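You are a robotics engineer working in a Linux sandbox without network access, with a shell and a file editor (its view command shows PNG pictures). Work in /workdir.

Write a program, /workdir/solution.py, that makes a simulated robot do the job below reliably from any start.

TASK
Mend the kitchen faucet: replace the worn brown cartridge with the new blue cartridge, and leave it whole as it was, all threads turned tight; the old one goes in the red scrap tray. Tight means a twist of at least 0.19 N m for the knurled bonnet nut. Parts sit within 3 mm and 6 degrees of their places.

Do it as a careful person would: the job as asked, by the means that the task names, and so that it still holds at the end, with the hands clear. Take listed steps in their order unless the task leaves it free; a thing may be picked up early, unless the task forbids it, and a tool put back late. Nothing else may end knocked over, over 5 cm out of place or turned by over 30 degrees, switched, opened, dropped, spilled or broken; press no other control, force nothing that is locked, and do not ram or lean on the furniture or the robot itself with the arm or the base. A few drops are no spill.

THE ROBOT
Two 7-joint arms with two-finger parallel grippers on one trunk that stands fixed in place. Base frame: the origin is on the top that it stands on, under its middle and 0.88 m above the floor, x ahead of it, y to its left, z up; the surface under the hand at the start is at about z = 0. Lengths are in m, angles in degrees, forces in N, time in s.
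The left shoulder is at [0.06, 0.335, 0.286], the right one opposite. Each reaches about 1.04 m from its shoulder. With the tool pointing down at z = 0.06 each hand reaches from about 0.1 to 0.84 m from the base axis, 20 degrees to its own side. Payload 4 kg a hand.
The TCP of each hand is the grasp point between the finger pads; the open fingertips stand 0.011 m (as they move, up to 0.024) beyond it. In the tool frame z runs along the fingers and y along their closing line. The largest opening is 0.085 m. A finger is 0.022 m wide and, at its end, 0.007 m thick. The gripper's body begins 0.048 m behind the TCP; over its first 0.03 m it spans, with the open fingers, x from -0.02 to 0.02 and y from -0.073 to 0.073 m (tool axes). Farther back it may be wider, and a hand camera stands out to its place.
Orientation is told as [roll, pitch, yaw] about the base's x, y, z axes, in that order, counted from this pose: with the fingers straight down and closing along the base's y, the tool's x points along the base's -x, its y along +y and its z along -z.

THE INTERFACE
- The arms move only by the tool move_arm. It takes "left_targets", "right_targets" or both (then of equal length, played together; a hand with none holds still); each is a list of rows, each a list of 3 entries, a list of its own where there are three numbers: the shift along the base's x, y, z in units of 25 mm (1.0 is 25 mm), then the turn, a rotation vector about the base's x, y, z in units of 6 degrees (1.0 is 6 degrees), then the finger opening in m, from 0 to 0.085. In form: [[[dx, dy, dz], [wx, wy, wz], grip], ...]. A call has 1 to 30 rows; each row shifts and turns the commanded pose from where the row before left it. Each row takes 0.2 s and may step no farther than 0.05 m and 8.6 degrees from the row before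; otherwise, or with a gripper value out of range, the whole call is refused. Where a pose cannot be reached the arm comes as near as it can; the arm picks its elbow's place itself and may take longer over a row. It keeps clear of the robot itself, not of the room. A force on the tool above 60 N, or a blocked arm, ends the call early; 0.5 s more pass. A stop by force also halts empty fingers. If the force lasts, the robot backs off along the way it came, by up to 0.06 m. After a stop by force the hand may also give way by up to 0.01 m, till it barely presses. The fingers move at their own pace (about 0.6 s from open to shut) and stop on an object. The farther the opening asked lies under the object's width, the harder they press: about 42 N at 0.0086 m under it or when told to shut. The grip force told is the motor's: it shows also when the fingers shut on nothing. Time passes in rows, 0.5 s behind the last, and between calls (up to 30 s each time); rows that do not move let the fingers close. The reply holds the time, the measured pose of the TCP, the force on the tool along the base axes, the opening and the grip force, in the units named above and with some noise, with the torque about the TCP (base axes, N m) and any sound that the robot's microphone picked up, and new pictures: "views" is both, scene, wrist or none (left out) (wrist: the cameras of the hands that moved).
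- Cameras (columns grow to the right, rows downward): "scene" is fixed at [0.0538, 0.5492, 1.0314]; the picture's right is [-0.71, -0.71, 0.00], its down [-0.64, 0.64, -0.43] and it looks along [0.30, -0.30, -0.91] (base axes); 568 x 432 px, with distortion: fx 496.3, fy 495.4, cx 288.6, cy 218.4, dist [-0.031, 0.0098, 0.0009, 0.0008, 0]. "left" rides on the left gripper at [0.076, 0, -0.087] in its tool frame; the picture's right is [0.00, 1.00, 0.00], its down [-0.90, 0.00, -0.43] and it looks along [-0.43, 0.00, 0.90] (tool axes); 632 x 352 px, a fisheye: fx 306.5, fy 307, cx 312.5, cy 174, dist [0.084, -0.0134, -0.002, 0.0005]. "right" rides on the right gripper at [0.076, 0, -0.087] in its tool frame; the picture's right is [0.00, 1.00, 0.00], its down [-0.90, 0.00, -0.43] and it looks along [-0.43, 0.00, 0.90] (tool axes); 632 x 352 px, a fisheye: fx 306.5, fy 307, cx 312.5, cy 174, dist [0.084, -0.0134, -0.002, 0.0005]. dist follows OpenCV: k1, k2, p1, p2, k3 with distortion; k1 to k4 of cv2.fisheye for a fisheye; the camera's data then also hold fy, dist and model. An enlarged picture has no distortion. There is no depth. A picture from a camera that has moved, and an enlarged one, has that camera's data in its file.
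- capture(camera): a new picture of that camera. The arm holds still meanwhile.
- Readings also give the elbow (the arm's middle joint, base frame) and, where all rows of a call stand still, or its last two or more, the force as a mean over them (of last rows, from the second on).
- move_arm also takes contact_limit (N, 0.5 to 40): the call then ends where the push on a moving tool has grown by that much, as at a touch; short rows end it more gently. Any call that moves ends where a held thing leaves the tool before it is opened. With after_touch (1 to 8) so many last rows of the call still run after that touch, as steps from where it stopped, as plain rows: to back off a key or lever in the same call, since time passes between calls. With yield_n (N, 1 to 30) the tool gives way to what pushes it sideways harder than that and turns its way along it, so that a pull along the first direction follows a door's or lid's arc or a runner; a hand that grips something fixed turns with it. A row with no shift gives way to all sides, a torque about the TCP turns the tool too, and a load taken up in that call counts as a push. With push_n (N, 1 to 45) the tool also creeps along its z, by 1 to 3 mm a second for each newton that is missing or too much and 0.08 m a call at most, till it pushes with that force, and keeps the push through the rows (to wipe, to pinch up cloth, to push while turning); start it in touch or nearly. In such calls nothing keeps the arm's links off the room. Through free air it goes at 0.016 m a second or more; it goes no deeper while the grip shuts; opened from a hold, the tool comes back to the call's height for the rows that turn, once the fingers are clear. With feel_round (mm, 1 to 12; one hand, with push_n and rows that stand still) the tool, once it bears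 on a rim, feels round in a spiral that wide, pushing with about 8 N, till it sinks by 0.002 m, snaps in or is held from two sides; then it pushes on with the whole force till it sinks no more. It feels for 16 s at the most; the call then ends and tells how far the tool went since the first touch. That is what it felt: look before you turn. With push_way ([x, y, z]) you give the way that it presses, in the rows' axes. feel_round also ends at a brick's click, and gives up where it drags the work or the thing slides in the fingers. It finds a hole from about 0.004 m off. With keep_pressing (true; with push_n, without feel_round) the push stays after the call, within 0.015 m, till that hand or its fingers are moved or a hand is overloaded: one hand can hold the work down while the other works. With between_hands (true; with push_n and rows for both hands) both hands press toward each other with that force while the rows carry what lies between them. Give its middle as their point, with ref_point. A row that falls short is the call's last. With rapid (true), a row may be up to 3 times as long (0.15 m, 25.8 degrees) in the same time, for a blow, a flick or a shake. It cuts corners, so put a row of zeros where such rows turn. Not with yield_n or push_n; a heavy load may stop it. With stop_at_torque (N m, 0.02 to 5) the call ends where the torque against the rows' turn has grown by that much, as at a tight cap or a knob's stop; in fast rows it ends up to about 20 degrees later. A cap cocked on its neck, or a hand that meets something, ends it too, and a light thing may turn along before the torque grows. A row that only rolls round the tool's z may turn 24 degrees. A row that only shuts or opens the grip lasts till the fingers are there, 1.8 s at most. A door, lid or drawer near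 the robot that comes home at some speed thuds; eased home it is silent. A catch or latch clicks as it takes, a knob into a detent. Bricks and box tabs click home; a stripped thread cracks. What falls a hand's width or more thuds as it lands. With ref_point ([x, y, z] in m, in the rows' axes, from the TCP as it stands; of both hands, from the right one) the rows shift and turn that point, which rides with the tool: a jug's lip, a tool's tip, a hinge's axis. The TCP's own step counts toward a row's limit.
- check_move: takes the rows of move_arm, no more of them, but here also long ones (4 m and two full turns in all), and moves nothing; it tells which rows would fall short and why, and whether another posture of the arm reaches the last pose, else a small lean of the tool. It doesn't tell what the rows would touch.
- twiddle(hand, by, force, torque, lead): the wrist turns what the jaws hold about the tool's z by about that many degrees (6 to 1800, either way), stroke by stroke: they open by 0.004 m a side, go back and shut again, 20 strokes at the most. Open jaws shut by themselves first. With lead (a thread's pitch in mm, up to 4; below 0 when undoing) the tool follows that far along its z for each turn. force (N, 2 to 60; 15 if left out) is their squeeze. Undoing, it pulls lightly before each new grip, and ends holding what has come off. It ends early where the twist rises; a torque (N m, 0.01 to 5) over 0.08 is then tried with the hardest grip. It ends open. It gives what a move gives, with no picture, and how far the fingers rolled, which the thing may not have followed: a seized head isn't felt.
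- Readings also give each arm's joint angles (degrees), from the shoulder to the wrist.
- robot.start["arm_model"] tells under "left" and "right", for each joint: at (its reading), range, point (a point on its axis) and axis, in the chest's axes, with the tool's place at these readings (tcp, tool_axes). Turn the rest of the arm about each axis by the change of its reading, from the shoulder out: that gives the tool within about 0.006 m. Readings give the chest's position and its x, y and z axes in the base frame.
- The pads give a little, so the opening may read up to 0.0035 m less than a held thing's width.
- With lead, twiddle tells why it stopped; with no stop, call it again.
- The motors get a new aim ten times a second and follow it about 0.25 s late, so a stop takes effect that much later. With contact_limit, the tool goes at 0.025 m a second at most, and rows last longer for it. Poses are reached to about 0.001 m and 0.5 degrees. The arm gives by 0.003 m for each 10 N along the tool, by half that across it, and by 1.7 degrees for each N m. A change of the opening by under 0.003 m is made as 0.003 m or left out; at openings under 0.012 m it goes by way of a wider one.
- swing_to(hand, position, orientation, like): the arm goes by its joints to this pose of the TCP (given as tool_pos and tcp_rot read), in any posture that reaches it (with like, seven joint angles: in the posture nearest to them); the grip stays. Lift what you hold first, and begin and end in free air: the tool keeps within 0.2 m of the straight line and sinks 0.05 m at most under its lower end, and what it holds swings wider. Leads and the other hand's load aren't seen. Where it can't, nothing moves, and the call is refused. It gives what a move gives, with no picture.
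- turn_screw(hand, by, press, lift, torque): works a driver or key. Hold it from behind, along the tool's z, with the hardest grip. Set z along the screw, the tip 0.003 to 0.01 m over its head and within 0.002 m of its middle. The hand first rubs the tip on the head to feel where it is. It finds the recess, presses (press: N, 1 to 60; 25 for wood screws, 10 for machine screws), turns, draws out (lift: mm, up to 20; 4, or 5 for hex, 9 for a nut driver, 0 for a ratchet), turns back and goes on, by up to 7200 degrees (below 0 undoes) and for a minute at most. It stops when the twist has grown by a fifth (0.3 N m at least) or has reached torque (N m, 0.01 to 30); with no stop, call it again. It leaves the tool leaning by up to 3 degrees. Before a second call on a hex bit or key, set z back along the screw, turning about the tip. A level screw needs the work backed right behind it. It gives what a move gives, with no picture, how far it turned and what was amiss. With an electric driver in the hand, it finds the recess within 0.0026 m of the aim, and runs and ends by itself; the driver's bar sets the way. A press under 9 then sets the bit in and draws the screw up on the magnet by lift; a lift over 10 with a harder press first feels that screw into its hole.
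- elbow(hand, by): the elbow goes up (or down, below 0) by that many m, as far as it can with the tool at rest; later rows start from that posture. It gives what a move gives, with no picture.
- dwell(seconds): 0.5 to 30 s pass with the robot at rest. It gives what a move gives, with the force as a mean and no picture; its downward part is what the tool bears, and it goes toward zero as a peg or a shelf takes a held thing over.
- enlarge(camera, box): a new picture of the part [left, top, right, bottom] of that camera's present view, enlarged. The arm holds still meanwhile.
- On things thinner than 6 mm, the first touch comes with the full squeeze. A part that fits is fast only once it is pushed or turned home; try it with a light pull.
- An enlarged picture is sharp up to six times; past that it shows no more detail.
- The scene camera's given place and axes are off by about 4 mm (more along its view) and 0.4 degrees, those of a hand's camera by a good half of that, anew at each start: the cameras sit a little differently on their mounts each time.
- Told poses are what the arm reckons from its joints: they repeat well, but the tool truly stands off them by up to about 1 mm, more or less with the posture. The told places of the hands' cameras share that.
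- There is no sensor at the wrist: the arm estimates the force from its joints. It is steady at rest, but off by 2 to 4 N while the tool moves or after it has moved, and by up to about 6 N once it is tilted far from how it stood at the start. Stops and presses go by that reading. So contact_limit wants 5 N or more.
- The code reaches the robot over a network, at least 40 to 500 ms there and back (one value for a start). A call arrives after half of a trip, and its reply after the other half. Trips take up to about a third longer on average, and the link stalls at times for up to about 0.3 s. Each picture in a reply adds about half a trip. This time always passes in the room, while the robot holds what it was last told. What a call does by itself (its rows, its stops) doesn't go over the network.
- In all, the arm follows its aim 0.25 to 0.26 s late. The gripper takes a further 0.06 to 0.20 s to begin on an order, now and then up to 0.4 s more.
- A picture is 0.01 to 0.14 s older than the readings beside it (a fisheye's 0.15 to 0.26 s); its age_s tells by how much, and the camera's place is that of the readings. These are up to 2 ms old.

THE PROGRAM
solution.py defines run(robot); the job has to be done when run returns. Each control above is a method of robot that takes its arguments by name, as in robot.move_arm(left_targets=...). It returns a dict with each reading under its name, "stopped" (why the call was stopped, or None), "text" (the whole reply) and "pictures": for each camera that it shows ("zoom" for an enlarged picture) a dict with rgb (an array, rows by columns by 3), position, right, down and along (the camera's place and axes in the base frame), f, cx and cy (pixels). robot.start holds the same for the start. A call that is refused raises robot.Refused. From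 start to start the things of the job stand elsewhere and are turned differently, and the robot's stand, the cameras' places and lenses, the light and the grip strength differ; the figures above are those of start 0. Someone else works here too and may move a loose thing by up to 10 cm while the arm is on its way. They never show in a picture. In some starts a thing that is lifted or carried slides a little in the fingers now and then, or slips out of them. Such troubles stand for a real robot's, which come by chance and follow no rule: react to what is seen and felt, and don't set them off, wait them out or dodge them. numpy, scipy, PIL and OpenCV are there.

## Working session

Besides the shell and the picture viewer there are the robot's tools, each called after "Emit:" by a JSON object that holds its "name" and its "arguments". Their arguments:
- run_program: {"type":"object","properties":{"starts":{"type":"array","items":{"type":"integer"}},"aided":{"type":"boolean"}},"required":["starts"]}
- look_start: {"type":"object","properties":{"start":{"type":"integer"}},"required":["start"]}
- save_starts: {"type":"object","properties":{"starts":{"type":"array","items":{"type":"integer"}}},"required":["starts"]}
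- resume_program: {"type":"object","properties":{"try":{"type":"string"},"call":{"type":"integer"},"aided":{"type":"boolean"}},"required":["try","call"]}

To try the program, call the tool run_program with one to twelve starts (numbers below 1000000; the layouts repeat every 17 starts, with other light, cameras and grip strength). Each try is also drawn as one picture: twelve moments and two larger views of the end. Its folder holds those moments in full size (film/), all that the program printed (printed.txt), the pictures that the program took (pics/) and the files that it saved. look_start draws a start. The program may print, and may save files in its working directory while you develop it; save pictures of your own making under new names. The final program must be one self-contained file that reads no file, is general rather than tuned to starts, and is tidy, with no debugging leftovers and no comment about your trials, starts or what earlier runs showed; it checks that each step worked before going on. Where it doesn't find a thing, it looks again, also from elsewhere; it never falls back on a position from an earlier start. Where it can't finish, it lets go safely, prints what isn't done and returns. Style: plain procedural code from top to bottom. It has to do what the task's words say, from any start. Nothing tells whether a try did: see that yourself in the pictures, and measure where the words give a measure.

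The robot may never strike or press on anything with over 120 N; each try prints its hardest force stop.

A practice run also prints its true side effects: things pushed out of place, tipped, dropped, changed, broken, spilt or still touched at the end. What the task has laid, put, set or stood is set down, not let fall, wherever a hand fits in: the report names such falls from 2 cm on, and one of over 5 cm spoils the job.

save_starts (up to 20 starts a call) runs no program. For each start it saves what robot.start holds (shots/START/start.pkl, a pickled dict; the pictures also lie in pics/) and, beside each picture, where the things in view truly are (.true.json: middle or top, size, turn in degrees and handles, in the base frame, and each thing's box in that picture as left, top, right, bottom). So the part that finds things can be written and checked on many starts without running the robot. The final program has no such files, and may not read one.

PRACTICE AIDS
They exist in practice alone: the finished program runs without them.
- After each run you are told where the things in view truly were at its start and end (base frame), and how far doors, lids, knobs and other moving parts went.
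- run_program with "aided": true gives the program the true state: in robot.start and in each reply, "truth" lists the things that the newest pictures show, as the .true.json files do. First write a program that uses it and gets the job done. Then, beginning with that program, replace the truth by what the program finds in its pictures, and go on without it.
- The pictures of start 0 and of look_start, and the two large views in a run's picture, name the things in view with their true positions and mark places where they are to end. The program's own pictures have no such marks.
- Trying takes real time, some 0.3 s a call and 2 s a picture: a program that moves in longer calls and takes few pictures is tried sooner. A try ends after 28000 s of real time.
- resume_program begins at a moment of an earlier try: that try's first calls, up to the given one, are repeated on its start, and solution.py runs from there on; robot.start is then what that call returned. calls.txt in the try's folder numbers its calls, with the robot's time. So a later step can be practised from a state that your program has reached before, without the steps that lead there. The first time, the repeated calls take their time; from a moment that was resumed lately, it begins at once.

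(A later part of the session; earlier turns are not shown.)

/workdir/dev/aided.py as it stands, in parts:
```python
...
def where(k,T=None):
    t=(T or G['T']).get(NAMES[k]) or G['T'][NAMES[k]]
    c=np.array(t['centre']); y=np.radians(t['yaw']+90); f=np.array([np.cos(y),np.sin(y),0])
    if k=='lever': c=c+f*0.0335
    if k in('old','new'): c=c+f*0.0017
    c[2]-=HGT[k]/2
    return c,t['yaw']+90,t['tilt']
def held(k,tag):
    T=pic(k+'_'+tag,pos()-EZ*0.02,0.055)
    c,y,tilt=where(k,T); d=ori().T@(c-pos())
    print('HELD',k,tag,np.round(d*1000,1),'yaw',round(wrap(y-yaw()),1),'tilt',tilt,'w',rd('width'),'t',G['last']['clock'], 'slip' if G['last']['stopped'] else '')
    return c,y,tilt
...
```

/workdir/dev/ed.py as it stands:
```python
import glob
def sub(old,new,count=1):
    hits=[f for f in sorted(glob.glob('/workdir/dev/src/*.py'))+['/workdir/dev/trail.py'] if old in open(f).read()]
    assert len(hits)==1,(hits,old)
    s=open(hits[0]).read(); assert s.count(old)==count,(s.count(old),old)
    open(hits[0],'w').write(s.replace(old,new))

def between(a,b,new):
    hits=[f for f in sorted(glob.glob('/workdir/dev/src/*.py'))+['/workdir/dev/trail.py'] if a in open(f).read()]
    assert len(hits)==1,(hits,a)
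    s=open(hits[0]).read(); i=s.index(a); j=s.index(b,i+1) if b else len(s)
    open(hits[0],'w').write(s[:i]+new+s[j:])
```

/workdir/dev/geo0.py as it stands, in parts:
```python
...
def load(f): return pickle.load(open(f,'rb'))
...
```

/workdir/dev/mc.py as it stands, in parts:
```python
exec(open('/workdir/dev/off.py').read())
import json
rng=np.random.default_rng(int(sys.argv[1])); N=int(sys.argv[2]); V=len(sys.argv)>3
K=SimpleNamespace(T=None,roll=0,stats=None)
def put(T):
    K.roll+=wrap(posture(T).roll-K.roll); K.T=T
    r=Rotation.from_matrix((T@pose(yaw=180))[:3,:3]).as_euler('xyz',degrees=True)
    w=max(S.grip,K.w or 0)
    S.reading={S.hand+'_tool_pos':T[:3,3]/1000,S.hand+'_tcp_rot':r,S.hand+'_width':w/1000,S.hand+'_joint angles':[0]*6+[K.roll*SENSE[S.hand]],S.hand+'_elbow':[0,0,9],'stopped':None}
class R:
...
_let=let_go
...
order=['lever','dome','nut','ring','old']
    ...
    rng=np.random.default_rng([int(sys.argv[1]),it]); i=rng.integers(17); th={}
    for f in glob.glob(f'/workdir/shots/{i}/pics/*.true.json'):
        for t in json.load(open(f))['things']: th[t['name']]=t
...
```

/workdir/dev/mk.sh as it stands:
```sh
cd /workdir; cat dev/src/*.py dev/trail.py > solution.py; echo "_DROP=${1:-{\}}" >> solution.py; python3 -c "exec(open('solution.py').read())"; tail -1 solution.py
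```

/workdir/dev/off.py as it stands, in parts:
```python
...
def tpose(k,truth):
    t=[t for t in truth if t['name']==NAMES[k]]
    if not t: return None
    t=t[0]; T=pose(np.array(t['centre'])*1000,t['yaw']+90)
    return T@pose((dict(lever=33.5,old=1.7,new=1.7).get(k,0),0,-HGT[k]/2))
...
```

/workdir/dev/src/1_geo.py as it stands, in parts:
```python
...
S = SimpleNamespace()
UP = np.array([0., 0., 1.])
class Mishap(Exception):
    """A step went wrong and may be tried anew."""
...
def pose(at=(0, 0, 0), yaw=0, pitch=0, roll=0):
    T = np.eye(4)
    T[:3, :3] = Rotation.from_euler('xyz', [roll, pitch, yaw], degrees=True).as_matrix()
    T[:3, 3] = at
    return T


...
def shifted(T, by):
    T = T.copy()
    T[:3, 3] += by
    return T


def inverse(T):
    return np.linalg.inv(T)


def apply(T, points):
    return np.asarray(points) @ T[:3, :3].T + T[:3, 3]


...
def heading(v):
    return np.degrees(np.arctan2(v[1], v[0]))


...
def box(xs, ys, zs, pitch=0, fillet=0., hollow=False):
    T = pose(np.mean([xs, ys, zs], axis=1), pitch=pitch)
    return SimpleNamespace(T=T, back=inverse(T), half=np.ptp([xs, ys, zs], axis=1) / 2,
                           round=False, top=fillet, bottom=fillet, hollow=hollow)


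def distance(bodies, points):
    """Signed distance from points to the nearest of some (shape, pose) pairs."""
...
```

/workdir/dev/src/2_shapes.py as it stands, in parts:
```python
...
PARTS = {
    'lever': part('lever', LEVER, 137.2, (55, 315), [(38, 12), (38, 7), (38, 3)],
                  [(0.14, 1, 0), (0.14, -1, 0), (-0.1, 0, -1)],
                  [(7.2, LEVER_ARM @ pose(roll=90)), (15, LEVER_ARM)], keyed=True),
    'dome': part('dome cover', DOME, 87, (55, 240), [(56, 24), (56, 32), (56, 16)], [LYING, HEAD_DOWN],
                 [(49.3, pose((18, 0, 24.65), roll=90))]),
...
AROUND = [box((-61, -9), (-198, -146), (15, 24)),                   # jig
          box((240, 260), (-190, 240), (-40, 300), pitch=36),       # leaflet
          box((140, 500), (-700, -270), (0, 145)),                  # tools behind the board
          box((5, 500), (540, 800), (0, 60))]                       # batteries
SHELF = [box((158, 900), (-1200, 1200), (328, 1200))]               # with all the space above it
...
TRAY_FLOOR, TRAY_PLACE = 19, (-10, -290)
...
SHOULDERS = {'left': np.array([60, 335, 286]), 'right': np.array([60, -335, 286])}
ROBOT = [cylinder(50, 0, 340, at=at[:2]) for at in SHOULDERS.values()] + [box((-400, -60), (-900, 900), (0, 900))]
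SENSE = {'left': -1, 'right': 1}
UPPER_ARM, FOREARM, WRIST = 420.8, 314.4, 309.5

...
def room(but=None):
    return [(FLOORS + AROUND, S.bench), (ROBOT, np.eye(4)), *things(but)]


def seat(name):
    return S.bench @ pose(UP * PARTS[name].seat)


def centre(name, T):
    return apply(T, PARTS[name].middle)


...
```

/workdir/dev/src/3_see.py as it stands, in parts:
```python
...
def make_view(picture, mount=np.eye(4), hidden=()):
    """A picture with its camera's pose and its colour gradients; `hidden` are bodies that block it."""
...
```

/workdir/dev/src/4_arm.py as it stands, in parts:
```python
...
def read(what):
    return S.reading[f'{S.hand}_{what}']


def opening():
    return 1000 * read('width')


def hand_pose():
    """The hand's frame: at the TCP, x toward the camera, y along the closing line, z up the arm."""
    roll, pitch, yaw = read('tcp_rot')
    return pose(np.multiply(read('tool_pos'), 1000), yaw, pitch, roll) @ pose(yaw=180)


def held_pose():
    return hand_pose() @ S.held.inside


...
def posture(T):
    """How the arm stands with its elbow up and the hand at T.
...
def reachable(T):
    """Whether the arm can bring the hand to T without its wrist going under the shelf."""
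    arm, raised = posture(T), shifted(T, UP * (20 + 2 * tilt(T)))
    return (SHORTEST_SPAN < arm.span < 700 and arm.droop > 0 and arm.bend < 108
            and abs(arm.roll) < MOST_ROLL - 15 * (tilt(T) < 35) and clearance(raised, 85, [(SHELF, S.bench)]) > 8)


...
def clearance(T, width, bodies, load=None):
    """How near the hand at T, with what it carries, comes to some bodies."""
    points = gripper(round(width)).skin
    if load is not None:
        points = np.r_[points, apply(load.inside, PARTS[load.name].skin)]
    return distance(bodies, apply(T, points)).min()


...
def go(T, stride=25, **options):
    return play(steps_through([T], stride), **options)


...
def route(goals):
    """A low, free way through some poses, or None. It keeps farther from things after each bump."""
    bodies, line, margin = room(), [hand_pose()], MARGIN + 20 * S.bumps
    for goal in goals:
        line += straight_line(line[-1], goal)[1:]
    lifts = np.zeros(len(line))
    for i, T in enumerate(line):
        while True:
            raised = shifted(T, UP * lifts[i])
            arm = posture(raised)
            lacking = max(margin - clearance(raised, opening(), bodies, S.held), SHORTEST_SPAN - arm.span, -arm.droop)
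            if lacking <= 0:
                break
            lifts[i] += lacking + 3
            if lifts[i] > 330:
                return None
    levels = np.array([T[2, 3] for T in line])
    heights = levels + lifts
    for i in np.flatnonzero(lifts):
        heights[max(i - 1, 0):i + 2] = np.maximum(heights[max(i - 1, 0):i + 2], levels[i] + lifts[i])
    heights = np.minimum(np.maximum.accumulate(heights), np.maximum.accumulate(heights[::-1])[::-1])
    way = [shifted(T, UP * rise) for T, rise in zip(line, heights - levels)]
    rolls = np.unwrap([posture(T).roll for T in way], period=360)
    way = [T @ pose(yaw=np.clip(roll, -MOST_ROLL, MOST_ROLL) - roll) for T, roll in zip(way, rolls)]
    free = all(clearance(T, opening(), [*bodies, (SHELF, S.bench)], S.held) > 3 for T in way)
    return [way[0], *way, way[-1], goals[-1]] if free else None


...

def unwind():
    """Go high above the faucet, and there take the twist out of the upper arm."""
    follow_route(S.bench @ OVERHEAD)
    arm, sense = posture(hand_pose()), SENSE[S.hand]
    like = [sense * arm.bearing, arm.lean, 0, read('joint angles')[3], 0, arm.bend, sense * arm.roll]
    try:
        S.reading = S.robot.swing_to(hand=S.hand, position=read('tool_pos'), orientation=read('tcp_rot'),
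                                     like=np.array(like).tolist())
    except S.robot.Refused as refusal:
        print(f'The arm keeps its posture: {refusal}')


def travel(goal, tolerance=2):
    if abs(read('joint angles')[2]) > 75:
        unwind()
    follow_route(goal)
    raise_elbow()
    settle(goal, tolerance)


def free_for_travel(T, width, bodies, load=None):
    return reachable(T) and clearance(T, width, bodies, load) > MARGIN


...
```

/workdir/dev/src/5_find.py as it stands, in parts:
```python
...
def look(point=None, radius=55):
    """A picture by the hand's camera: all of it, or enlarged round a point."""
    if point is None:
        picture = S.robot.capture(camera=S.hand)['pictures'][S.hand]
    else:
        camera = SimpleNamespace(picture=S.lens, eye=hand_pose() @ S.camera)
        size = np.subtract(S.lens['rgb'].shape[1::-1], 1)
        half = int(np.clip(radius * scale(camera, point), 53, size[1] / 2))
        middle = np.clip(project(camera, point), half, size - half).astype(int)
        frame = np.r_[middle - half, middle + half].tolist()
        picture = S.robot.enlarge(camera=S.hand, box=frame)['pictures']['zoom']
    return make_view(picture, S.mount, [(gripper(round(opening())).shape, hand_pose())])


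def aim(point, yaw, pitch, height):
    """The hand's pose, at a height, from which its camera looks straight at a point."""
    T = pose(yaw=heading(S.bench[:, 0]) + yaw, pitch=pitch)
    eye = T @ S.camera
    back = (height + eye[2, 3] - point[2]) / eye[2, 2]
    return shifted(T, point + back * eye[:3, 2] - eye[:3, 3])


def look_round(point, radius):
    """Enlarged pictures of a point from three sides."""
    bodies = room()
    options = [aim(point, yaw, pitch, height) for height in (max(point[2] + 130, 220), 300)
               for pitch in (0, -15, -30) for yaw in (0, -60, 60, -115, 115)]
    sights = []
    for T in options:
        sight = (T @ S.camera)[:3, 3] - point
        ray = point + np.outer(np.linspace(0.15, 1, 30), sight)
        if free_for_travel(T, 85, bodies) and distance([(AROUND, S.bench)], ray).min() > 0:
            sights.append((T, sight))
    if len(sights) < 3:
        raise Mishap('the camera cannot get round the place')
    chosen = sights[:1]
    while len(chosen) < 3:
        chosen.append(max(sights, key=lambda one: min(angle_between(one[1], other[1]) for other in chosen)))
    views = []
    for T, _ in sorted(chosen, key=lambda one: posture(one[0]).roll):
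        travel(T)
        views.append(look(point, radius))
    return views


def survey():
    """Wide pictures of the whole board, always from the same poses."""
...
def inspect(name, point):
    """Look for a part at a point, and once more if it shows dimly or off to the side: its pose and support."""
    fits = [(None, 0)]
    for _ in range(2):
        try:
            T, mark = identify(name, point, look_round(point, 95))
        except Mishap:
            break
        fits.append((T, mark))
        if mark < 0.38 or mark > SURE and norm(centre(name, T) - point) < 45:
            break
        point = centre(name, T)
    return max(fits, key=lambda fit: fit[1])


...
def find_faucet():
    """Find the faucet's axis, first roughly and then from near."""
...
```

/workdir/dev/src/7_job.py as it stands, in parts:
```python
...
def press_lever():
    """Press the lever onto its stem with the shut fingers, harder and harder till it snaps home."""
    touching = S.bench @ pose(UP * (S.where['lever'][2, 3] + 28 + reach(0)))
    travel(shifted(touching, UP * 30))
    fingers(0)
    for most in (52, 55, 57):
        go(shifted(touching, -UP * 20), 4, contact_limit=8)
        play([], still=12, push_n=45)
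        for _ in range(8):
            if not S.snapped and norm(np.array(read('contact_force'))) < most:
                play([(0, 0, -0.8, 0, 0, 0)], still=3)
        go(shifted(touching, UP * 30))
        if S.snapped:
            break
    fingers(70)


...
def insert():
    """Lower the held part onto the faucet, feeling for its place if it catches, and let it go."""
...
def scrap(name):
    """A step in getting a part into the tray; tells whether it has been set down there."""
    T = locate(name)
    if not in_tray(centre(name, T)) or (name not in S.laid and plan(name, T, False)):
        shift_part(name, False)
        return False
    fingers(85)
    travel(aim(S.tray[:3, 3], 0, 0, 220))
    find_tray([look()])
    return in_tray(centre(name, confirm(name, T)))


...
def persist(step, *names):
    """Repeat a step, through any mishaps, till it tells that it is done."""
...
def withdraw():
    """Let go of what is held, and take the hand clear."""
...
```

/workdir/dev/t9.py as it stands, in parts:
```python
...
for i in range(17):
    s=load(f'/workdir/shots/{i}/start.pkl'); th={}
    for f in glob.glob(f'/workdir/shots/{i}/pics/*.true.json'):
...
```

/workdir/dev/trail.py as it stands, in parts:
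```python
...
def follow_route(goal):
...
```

```bash
cd /workdir && cat > /tmp/e12.py <<'EOF'
import sys; sys.path.insert(0,'/workdir/dev')
from ed import *
between("def unwind():","    arm, sense = posture",'''def unwind():
    """Take the twist out of the arm, above the mat, with the upper arm upright and the wrist almost straight."""
    out = pose(SHOULDERS[S.hand], heading(S.bench[:, 0]) + 55) @ pose((378, 0, -65), pitch=-30)
    follow_route(out @ pose(yaw=np.copysign(70, posture(hand_pose()).roll)))
''')
sub("""    if abs(read('joint angles')[2]) > 75:
""","""    joints = read('joint angles')
    if abs(joints[2]) > 75 or joints[5] < 0:
""")
between("def look_round(","    chosen = sights[:1]",'''def sights_of(point):
    """Free poses from which the camera sees a point, the plainest first, each with its line of sight."""
    bodies, sights = room(), []
    for height, pitch, yaw in product((max(point[2] + 130, 220), 300), (0, -15, -30), (0, -60, 60, -115, 115)):
        for back in (0, 40, 80, 120):
            T = shifted(aim(point, yaw, pitch, height), -back * S.bench[:3, 0])
            sight = (T @ S.camera)[:3, 3] - point
            ray = point + np.outer(np.linspace(0.15, 1, 30), sight)
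            if free_for_travel(T, 85, bodies) and distance([(AROUND, S.bench)], ray).min() > 0:
                sights.append((T, sight))
                break
    if len(sights) < 3:
        raise Mishap('the camera cannot get round the place')
    return sights


def look_round(point, radius):
    """Enlarged pictures of a point from three sides."""
    sights = sights_of(point)
''')
sub("travel(aim(S.tray[:3, 3], 0, 0, 220))","travel(sights_of(S.tray[:3, 3])[0][0])")
sub("def look_round(point, radius):","def look_round(point):")
sub("views.append(look(point, radius))\n    return views\n\n\ndef survey","views.append(look(point, 95))\n    return views\n\n\ndef survey")
sub("look_round(point, 95)","look_round(point)")
EOF
python3 /tmp/e12.py; cat > dev/flow.py <<'EOF'
import sys; A=sys.argv[1:]; sys.argv=['',0,0]
exec(open('/workdir/dev/mc.py').read())
exec(compile(open('/workdir/dev/src/7_job.py').read(),'job','exec'))
R.swing_to=lambda s,**k:S.reading
calibrate=lambda v,s:None; spot_bench=lambda v:(1,S.bench); twist=lambda:0; bears_twist=lambda:True
_screw=screw; screw=lambda *a,**k:_screw(*a,**k) or True
def let_go():
    n=S.held.name; T=held_pose(); K.w=None; _let(); S.where[n]=shifted(T,UP*5)
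for i in [int(a) for a in A]:
    th={}; st=load(f'/workdir/shots/{i}/start.pkl')
    for f in glob.glob(f'/workdir/shots/{i}/pics/*.true.json'):
        for t in json.load(open(f))['things']: th[t['name']]=t
    B=tpose('dome',th.values()); B[2,3]=0; K.w=None; K.stats=[(0,0,0,0,0)]; K.out=[]
    S.__dict__.update(robot=R(),bench=B,tray=B@pose((*TRAY_PLACE,0)),hand='left' if B[1,3]>0 else 'right',held=None,grip=85,bumps=0,hints={},laid=set(),snapped=False,reading=st)
    S.camera=inverse(hand_pose())@make_view(st['pictures'][S.hand]).eye; S.where={n:seat(n) for n in PARTS}; S.where['new']=tpose('new',th.values())
    K.roll=0; put(hand_pose()); go(shifted(hand_pose(),-max(apply(inverse(B),hand_pose()[:3,3])[0],0)*B[:3,0]))
    _r=read; read=lambda w:[0,0,99] if w=='contact_force' else S.reading[f'{S.hand}_{w}']
    find_faucet(); survey(); look_round(centre('new',S.where['new'])); bad=[]
    for s in [*[(take_off,n) for n in order[:4]],(scrap,'old'),*[(put_on,n) for n in ('new','ring','nut','dome','lever')],(scrap,'old')]: persist(*s); unwind()
    withdraw()
    for k in range(30):
        p=np.r_[rng.uniform(-220,200),rng.uniform(-450,450),25]
        try: look_round(apply(B,p))
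        except Mishap as e: bad.append('%s%s'%(p[:2].round(),str(e)[4:10]))
    print(i,np.max(K.stats,0).round(),'sh',apply(inverse(B),SHOULDERS[S.hand])[:2].round(),*bad,flush=True)
EOF
(OMP_NUM_THREADS=1 python3 dev/flow.py 0 1 2 3 4 5 6 7 8 > /tmp/o1 2>&1 &  OMP_NUM_THREADS=1 python3 dev/flow.py 9 10 11 12 13 14 15 16 > /tmp/o2 2>&1; wait); cat /tmp/o1 /tmp/o2 | tail -40
```

```text
0 [151. 695. 103.   0. 411.] sh [-257.  -82.] [ 170. -391.]camera
1 [159. 693.  98.   0. 366.] sh [-284.  -13.] [ 195. -285.]camera
2 [155. 699.  97.   0. 343.] sh [-299.  -50.]
3 [160. 643.  96.   0. 397.] sh [-282.  -82.]
4 [149. 692.  95.   0. 422.] sh [-343.  -98.]
5 [161. 697. 103.   0. 426.] sh [-200. -158.] [-136.   55.]e is n [-44. 439.]e is n
6 [149. 604. 101.   0. 410.] sh [-252.  -36.] [ 197. -436.]camera
7 [155. 600.  87.   0. 374.] sh [-205.  -41.]
8 [155. 693.  95.   0. 418.] sh [-363.  -67.]
9 [161. 699.  97.   0. 381.] sh [-372.  -83.] [ 170. -391.]camera
10 [158. 685.  93.   0. 359.] sh [-374.  -27.] [ 195. -285.]camera
11 [161. 700. 105.   0. 366.] sh [-340.  -94.]
12 [156. 697. 107.   0. 392.] sh [-297.  -27.]
13 [160. 603.  90.   0. 391.] sh [-333.  -15.]
14 [153. 695.  96.   0. 412.] sh [-322.  -58.]
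15 [144. 638. 100.   0. 366.] sh [-259.  -55.]
16 [144. 699. 101.   0. 371.] sh [-317.  -94.]
```

```bash
cd /workdir && sed 's/except Mishap as e: bad.append/except Mishap as e: print("from",(inverse(B)@hand_pose())[:3,3],tilt(hand_pose()),posture(hand_pose()),"to",(inverse(B)@G[0])[:3,3],tilt(G[0]),posture(G[0]),route([B@OVERHEAD]) is None); bad.append/; s/^R.swing_to=/G=[0]; _fr=follow_route\ndef follow_route(g): G[0]=g; _fr(g)\nR.swing_to=/' dev/flow.py > /tmp/f.py; OMP_NUM_THREADS=1 timeout 550 python3 /tmp/f.py 5 5 5 5 5 5 2>&1 | sed 's/np.float64//g' | cut -c1-600
```

```text
from [ 48.31 424.75 220.  ] 15.000000427661563 namespace(span=(628.1166979870246), elbow=array([132.17, 605.19, 600.42]), bearing=(75.04528971081841), droop=(66.02154645489982), lean=(41.650955064448354), bend=(66.584585349173), roll=(58.32244546623326)) to [ 48.31 424.75 220.  ] 15.000000427661517 namespace(span=(628.1166979870247), elbow=array([132.17, 605.19, 600.42]), bearing=(75.04528971081842), droop=(66.02154645489988), lean=(41.65095506444838), bend=(66.58458534917301), roll=(58.32244546623296)) False
from [ 74.32  64.02 220.  ] 0.0036237034220402906 namespace(span=(429.0433145994793), elbow=array([112.7 , 404.92, 697.59]), bearing=(52.99338004416475), droop=(57.68065050654779), lean=(12.00942289182828), bend=(57.68065057911703), roll=(76.00661995583535)) to [ 74.32  64.02 220.  ] 0.003623703321462323 namespace(span=(429.0433145994793), elbow=array([112.7 , 404.92, 697.59]), bearing=(52.99338004416475), droop=(57.6806505065478), lean=(12.00942289182828), bend=(57.68065057911703), roll=(76.00661995583523)) False
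5 [160. 696. 101.   0. 426.] sh [-200. -158.] [-214.  327.]camera [ 170. -391.]camera
from [-20.   0. 300.] 0.0036237034220402906 namespace(span=(402.7193511014742), elbow=array([ 25.55, 285.27, 702.43]), bearing=(55.285673797148725), droop=(72.80802315516833), lean=(-8.265878813384294), bend=(72.80802319069021), roll=(-41.2856737971487)) to [-20.   0. 300.] 0.003623703321462323 namespace(span=(402.71935110147416), elbow=array([ 25.55, 285.27, 702.43]), bearing=(55.28567379714869), droop=(72.80802315516827), lean=(-8.265878813384282), bend=(72.80802319069016), roll=(-41.28567379714868)) False
from [-108.73 -384.22  220.  ] 0.0036237034220402906 namespace(span=(344.56600028936134), elbow=array([ 50.55, 347.98, 706.49]), bearing=(-53.954035143086045), droop=(55.739495137778576), lean=(-2.1869131068010015), bend=(55.73949521594129), roll=(67.95403514308619)) to [-108.73 -384.22  220.  ] 0.003623703321462323 namespace(span=(344.56600028936134), elbow=array([ 50.55, 347.98, 706.49]), bearing=(-53.95403514308605), droop=(55.73949513777861), lean=(-2.1869131068009957), bend=(55.739495215941325), roll=(67.95403514308605)) False
from [ 55.4   42.49 220.  ] 0.0036237034220402906 namespace(span=(406.1302956093736), elbow=array([ 98.23, 384.18, 702.16]), bearing=(52.14360917845609), droop=(56.688908612947095), lean=(8.513103569400695), bend=(56.68890868833233), roll=(76.85639082154411)) to [ 55.4   42.49 220.  ] 0.003623703321462323 namespace(span=(406.1302956093736), elbow=array([ 98.23, 384.18, 702.16]), bearing=(52.143609178456124), droop=(56.68890861294709), lean=(8.513103569400696), bend=(56.688908688332326), roll=(76.85639082154385)) False
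from [  9.18 192.14 220.  ] 0.0036237034220402906 namespace(span=(475.3172111159611), elbow=array([ 99.09, 463.96, 684.64]), bearing=(73.1362932444695), droop=(60.432346269214285), lean=(18.67667804432409), bend=(60.43234633428605), roll=(55.86370675553067)) to [  9.18 192.14 220.  ] 0.003623703321462323 namespace(span=(475.3172111159612), elbow=array([ 99.09, 463.96, 684.64]), bearing=(73.1362932444695), droop=(60.432346269214335), lean=(18.676678044324095), bend=(60.43234633428609), roll=(55.863706755530494)) False
5 [164. 699. 105.   0. 426.] sh [-200. -158.] [-183.  434.]camera [-190.  332.]camera [ 195. -285.]camera [ 164. -391.]camera
from [-96.65 446.06 300.  ] 0.0036237034220402906 namespace(span=(693.2420883532243), elbow=array([ 37.64, 634.19, 581.06]), bearing=(94.27354817399922), droop=(95.19032181472677), lean=(45.47796841949644), bend=(95.1903218043092), roll=(34.726451826000726)) to [-155.37  126.3   220.  ] 0.0036237034220402906 namespace(span=(377.19922997122154), elbow=array([ 57.56, 362.7 , 705.88]), bearing=(95.03970100387188), droop=(55.87466409189685), lean=(3.789411055569564), bend=(55.87466416964745), roll=(-141.03970100387187)) True
from [-96.65 446.06 300.  ] 0.0036237034220402906 namespace(span=(693.2420883532243), elbow=array([ 37.64, 634.19, 581.06]), bearing=(94.27354817399922), droop=(95.19032181472677), lean=(45.47796841949644), bend=(95.1903218043092), roll=(34.726451826000726)) to [-107.05 -344.3   220.  ] 0.0036237034220402906 namespace(span=(320.2912884740613), elbow=array([ 24.92, 375.92, 703.33]), bearing=(-49.39445899271956), droop=(56.433348810456124), lean=(-7.359051085592783), bend=(56.43334888662134), roll=(-51.605541007280436)) True
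5 [160. 693. 110.   0. 426.] sh [-200. -158.] [-184.  177.]e is n [ -82. -292.]e is n
5 [161. 699. 104.   0. 426.] sh [-200. -158.]
from [  71.63 -151.11  220.  ] 0.0036237034220402906 namespace(span=(365.0360541168922), elbow=array([ 71.75, 338.26, 706.62]), bearing=(15.506806203473792), droop=(55.7108841879513), lean=(1.6607229134109325), bend=(55.71088426618654), roll=(113.49319379652627)) to [  71.63 -151.11  220.  ] 0.003623703321462323 namespace(span=(365.0360541168922), elbow=array([ 71.75, 338.26, 706.62]), bearing=(15.506806203473825), droop=(55.71088418795131), lean=(1.6607229134109331), bend=(55.71088426618654), roll=(113.49319379652614)) False
5 [160. 636. 110.   0. 426.] sh [-200. -158.] [ 174. -427.]camera
from [-107.24  436.37  220.  ] 0.0036237034220402906 namespace(span=(649.2488207245302), elbow=array([ 33.9 , 626.8 , 588.07]), bearing=(95.1113149346274), droop=(79.26346420262696), lean=(44.122882377864116), bend=(79.26346422437237), roll=(-21.111314934627522)) to [-107.64    5.19  220.  ] 0.0036237034220402906 namespace(span=(307.5403667065163), elbow=array([ 39.53, 261.36, 699.8 ]), bearing=(74.46846333118113), droop=(57.20260740687405), lean=(-10.464548139764961), bend=(57.20260748085477), roll=(-120.46846333118113)) True
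from [-67.01 397.76 220.  ] 30.000000198478396 namespace(span=(471.1943651220594), elbow=array([ 40.87, 503.89, 670.95]), bearing=(96.46114003620245), droop=(26.34191857881603), lean=(23.823093605956128), bend=(28.398771250279566), roll=(-40.79586464074533)) to [-107.78  491.44  220.  ] 0.003623703321462323 namespace(span=(699.96222362125), elbow=array([ 24.86, 675.04, 531.38]), bearing=(95.90053724311261), droop=(89.65708709864008), lean=(54.32891416997418), bend=(89.65708709932643), roll=(33.09946275688738)) False
from [-179.    495.05  220.  ] 0.0036237034220402906 namespace(span=(697.5359072342374), elbow=array([-11.35, 666.71, 534.89]), bearing=(102.13838819242173), droop=(89.01715056279009), lean=(53.738207385593526), bend=(89.01715056475749), roll=(26.8616118075787)) to [  61.26 -241.31  220.  ] 0.0036237034220402906 namespace(span=(366.8347812749466), elbow=array([ 74.52, 334.08, 706.55]), bearing=(-3.6202623407095715), droop=(55.7274255935634), lean=(1.9820206704564287), bend=(55.72742567174931), roll=(-97.37973765929043)) True
5 [161. 698. 103.   0. 426.] sh [-200. -158.] [-136.   55.]e is n [-44. 439.]e is n [ 166. -189.]e is n
```

```bash
cd /workdir && cat > /tmp/e13.py <<'EOF'
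import sys; sys.path.insert(0,'/workdir/dev')
from ed import *
sub("""for at in SHOULDERS.values()] + [box((-400, -60), (-900, 900), (0, 900))]
""","""for at in SHOULDERS.values()]
BEHIND = [box((-400, -60), (-900, 900), (0, 1200))]
""")
sub("""def seat(name):""",'''def walls():
    """What the hand cannot pass over."""
    return [(SHELF, S.bench), (BEHIND, np.eye(4))]


def seat(name):''')
sub("clearance(raised, 85, [(SHELF, S.bench)]) > 8)","clearance(raised, 85, walls()) > 8)")
sub("free = all(clearance(T, opening(), [*bodies, (SHELF, S.bench)], S.held) > 3 for T in way)","free = all(clearance(T, opening(), bodies, S.held) > 3 and clearance(T, opening(), walls()) > 0 for T in way)")
EOF
python3 /tmp/e13.py; (OMP_NUM_THREADS=1 python3 dev/flow.py 5 5 5 7 0 > /tmp/o1 2>&1 &  OMP_NUM_THREADS=1 timeout 200 python3 dev/mc.py 5 120 > /tmp/o2 2>&1; wait); cat /tmp/o1; wc -l /tmp/o2; grep -vE "^[0-9]+ ok [^!<]*$" /tmp/o2; sh dev/mk.sh "dict.fromkeys(PARTS,0.22)"
```

```text
5 [160. 696. 101.   0. 426.] sh [-200. -158.] [-214.  327.]camera [ 170. -391.]camera
5 [164. 699. 105.   0. 426.] sh [-200. -158.] [-183.  434.]camera [ 195. -285.]camera [ 164. -391.]camera
5 [160. 693. 110.   0. 426.] sh [-200. -158.]
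7 [161. 679. 118.   0. 375.] sh [-205.  -41.]
0 [151. 593. 104.   0. 411.] sh [-257.  -82.] [ 174. -427.]camera
120 /tmp/o2
7 NOPLAN L5 ring [-72.  12.  49.] t0 <shove> [0 0 0 0 0] 1s
8 ok L8 new [  9. -64.  65.] t108 <shove>[ 49. -71.  65.](h3)>t90(h16)(h33)>t0(h60)(h0)fit [152 614  95   0 250] 5s
18 ok L2 old [  3. -55.  63.] t108 <shove>[-33. -73.  63.](h3)>t90(h16) [112 408  62   0 250] 1s
85 ok L6 old [48. 11. 64.] t108 <shove>[59. 50. 64.](h18)>t90(h1) [ 47 399  62   0 250] 3s
101 ok L4 old [ 22. -62.  63.] t108 <shove>[ 61. -69.  63.](h18)>t90(h3) [ 90 450  63   0 250] 1s
104 NOPLAN L5 new [  38. -140.   32.] t90 <shove> [0 0 0 0 0] 2s
_DROP=dict.fromkeys(PARTS,0.22)
```

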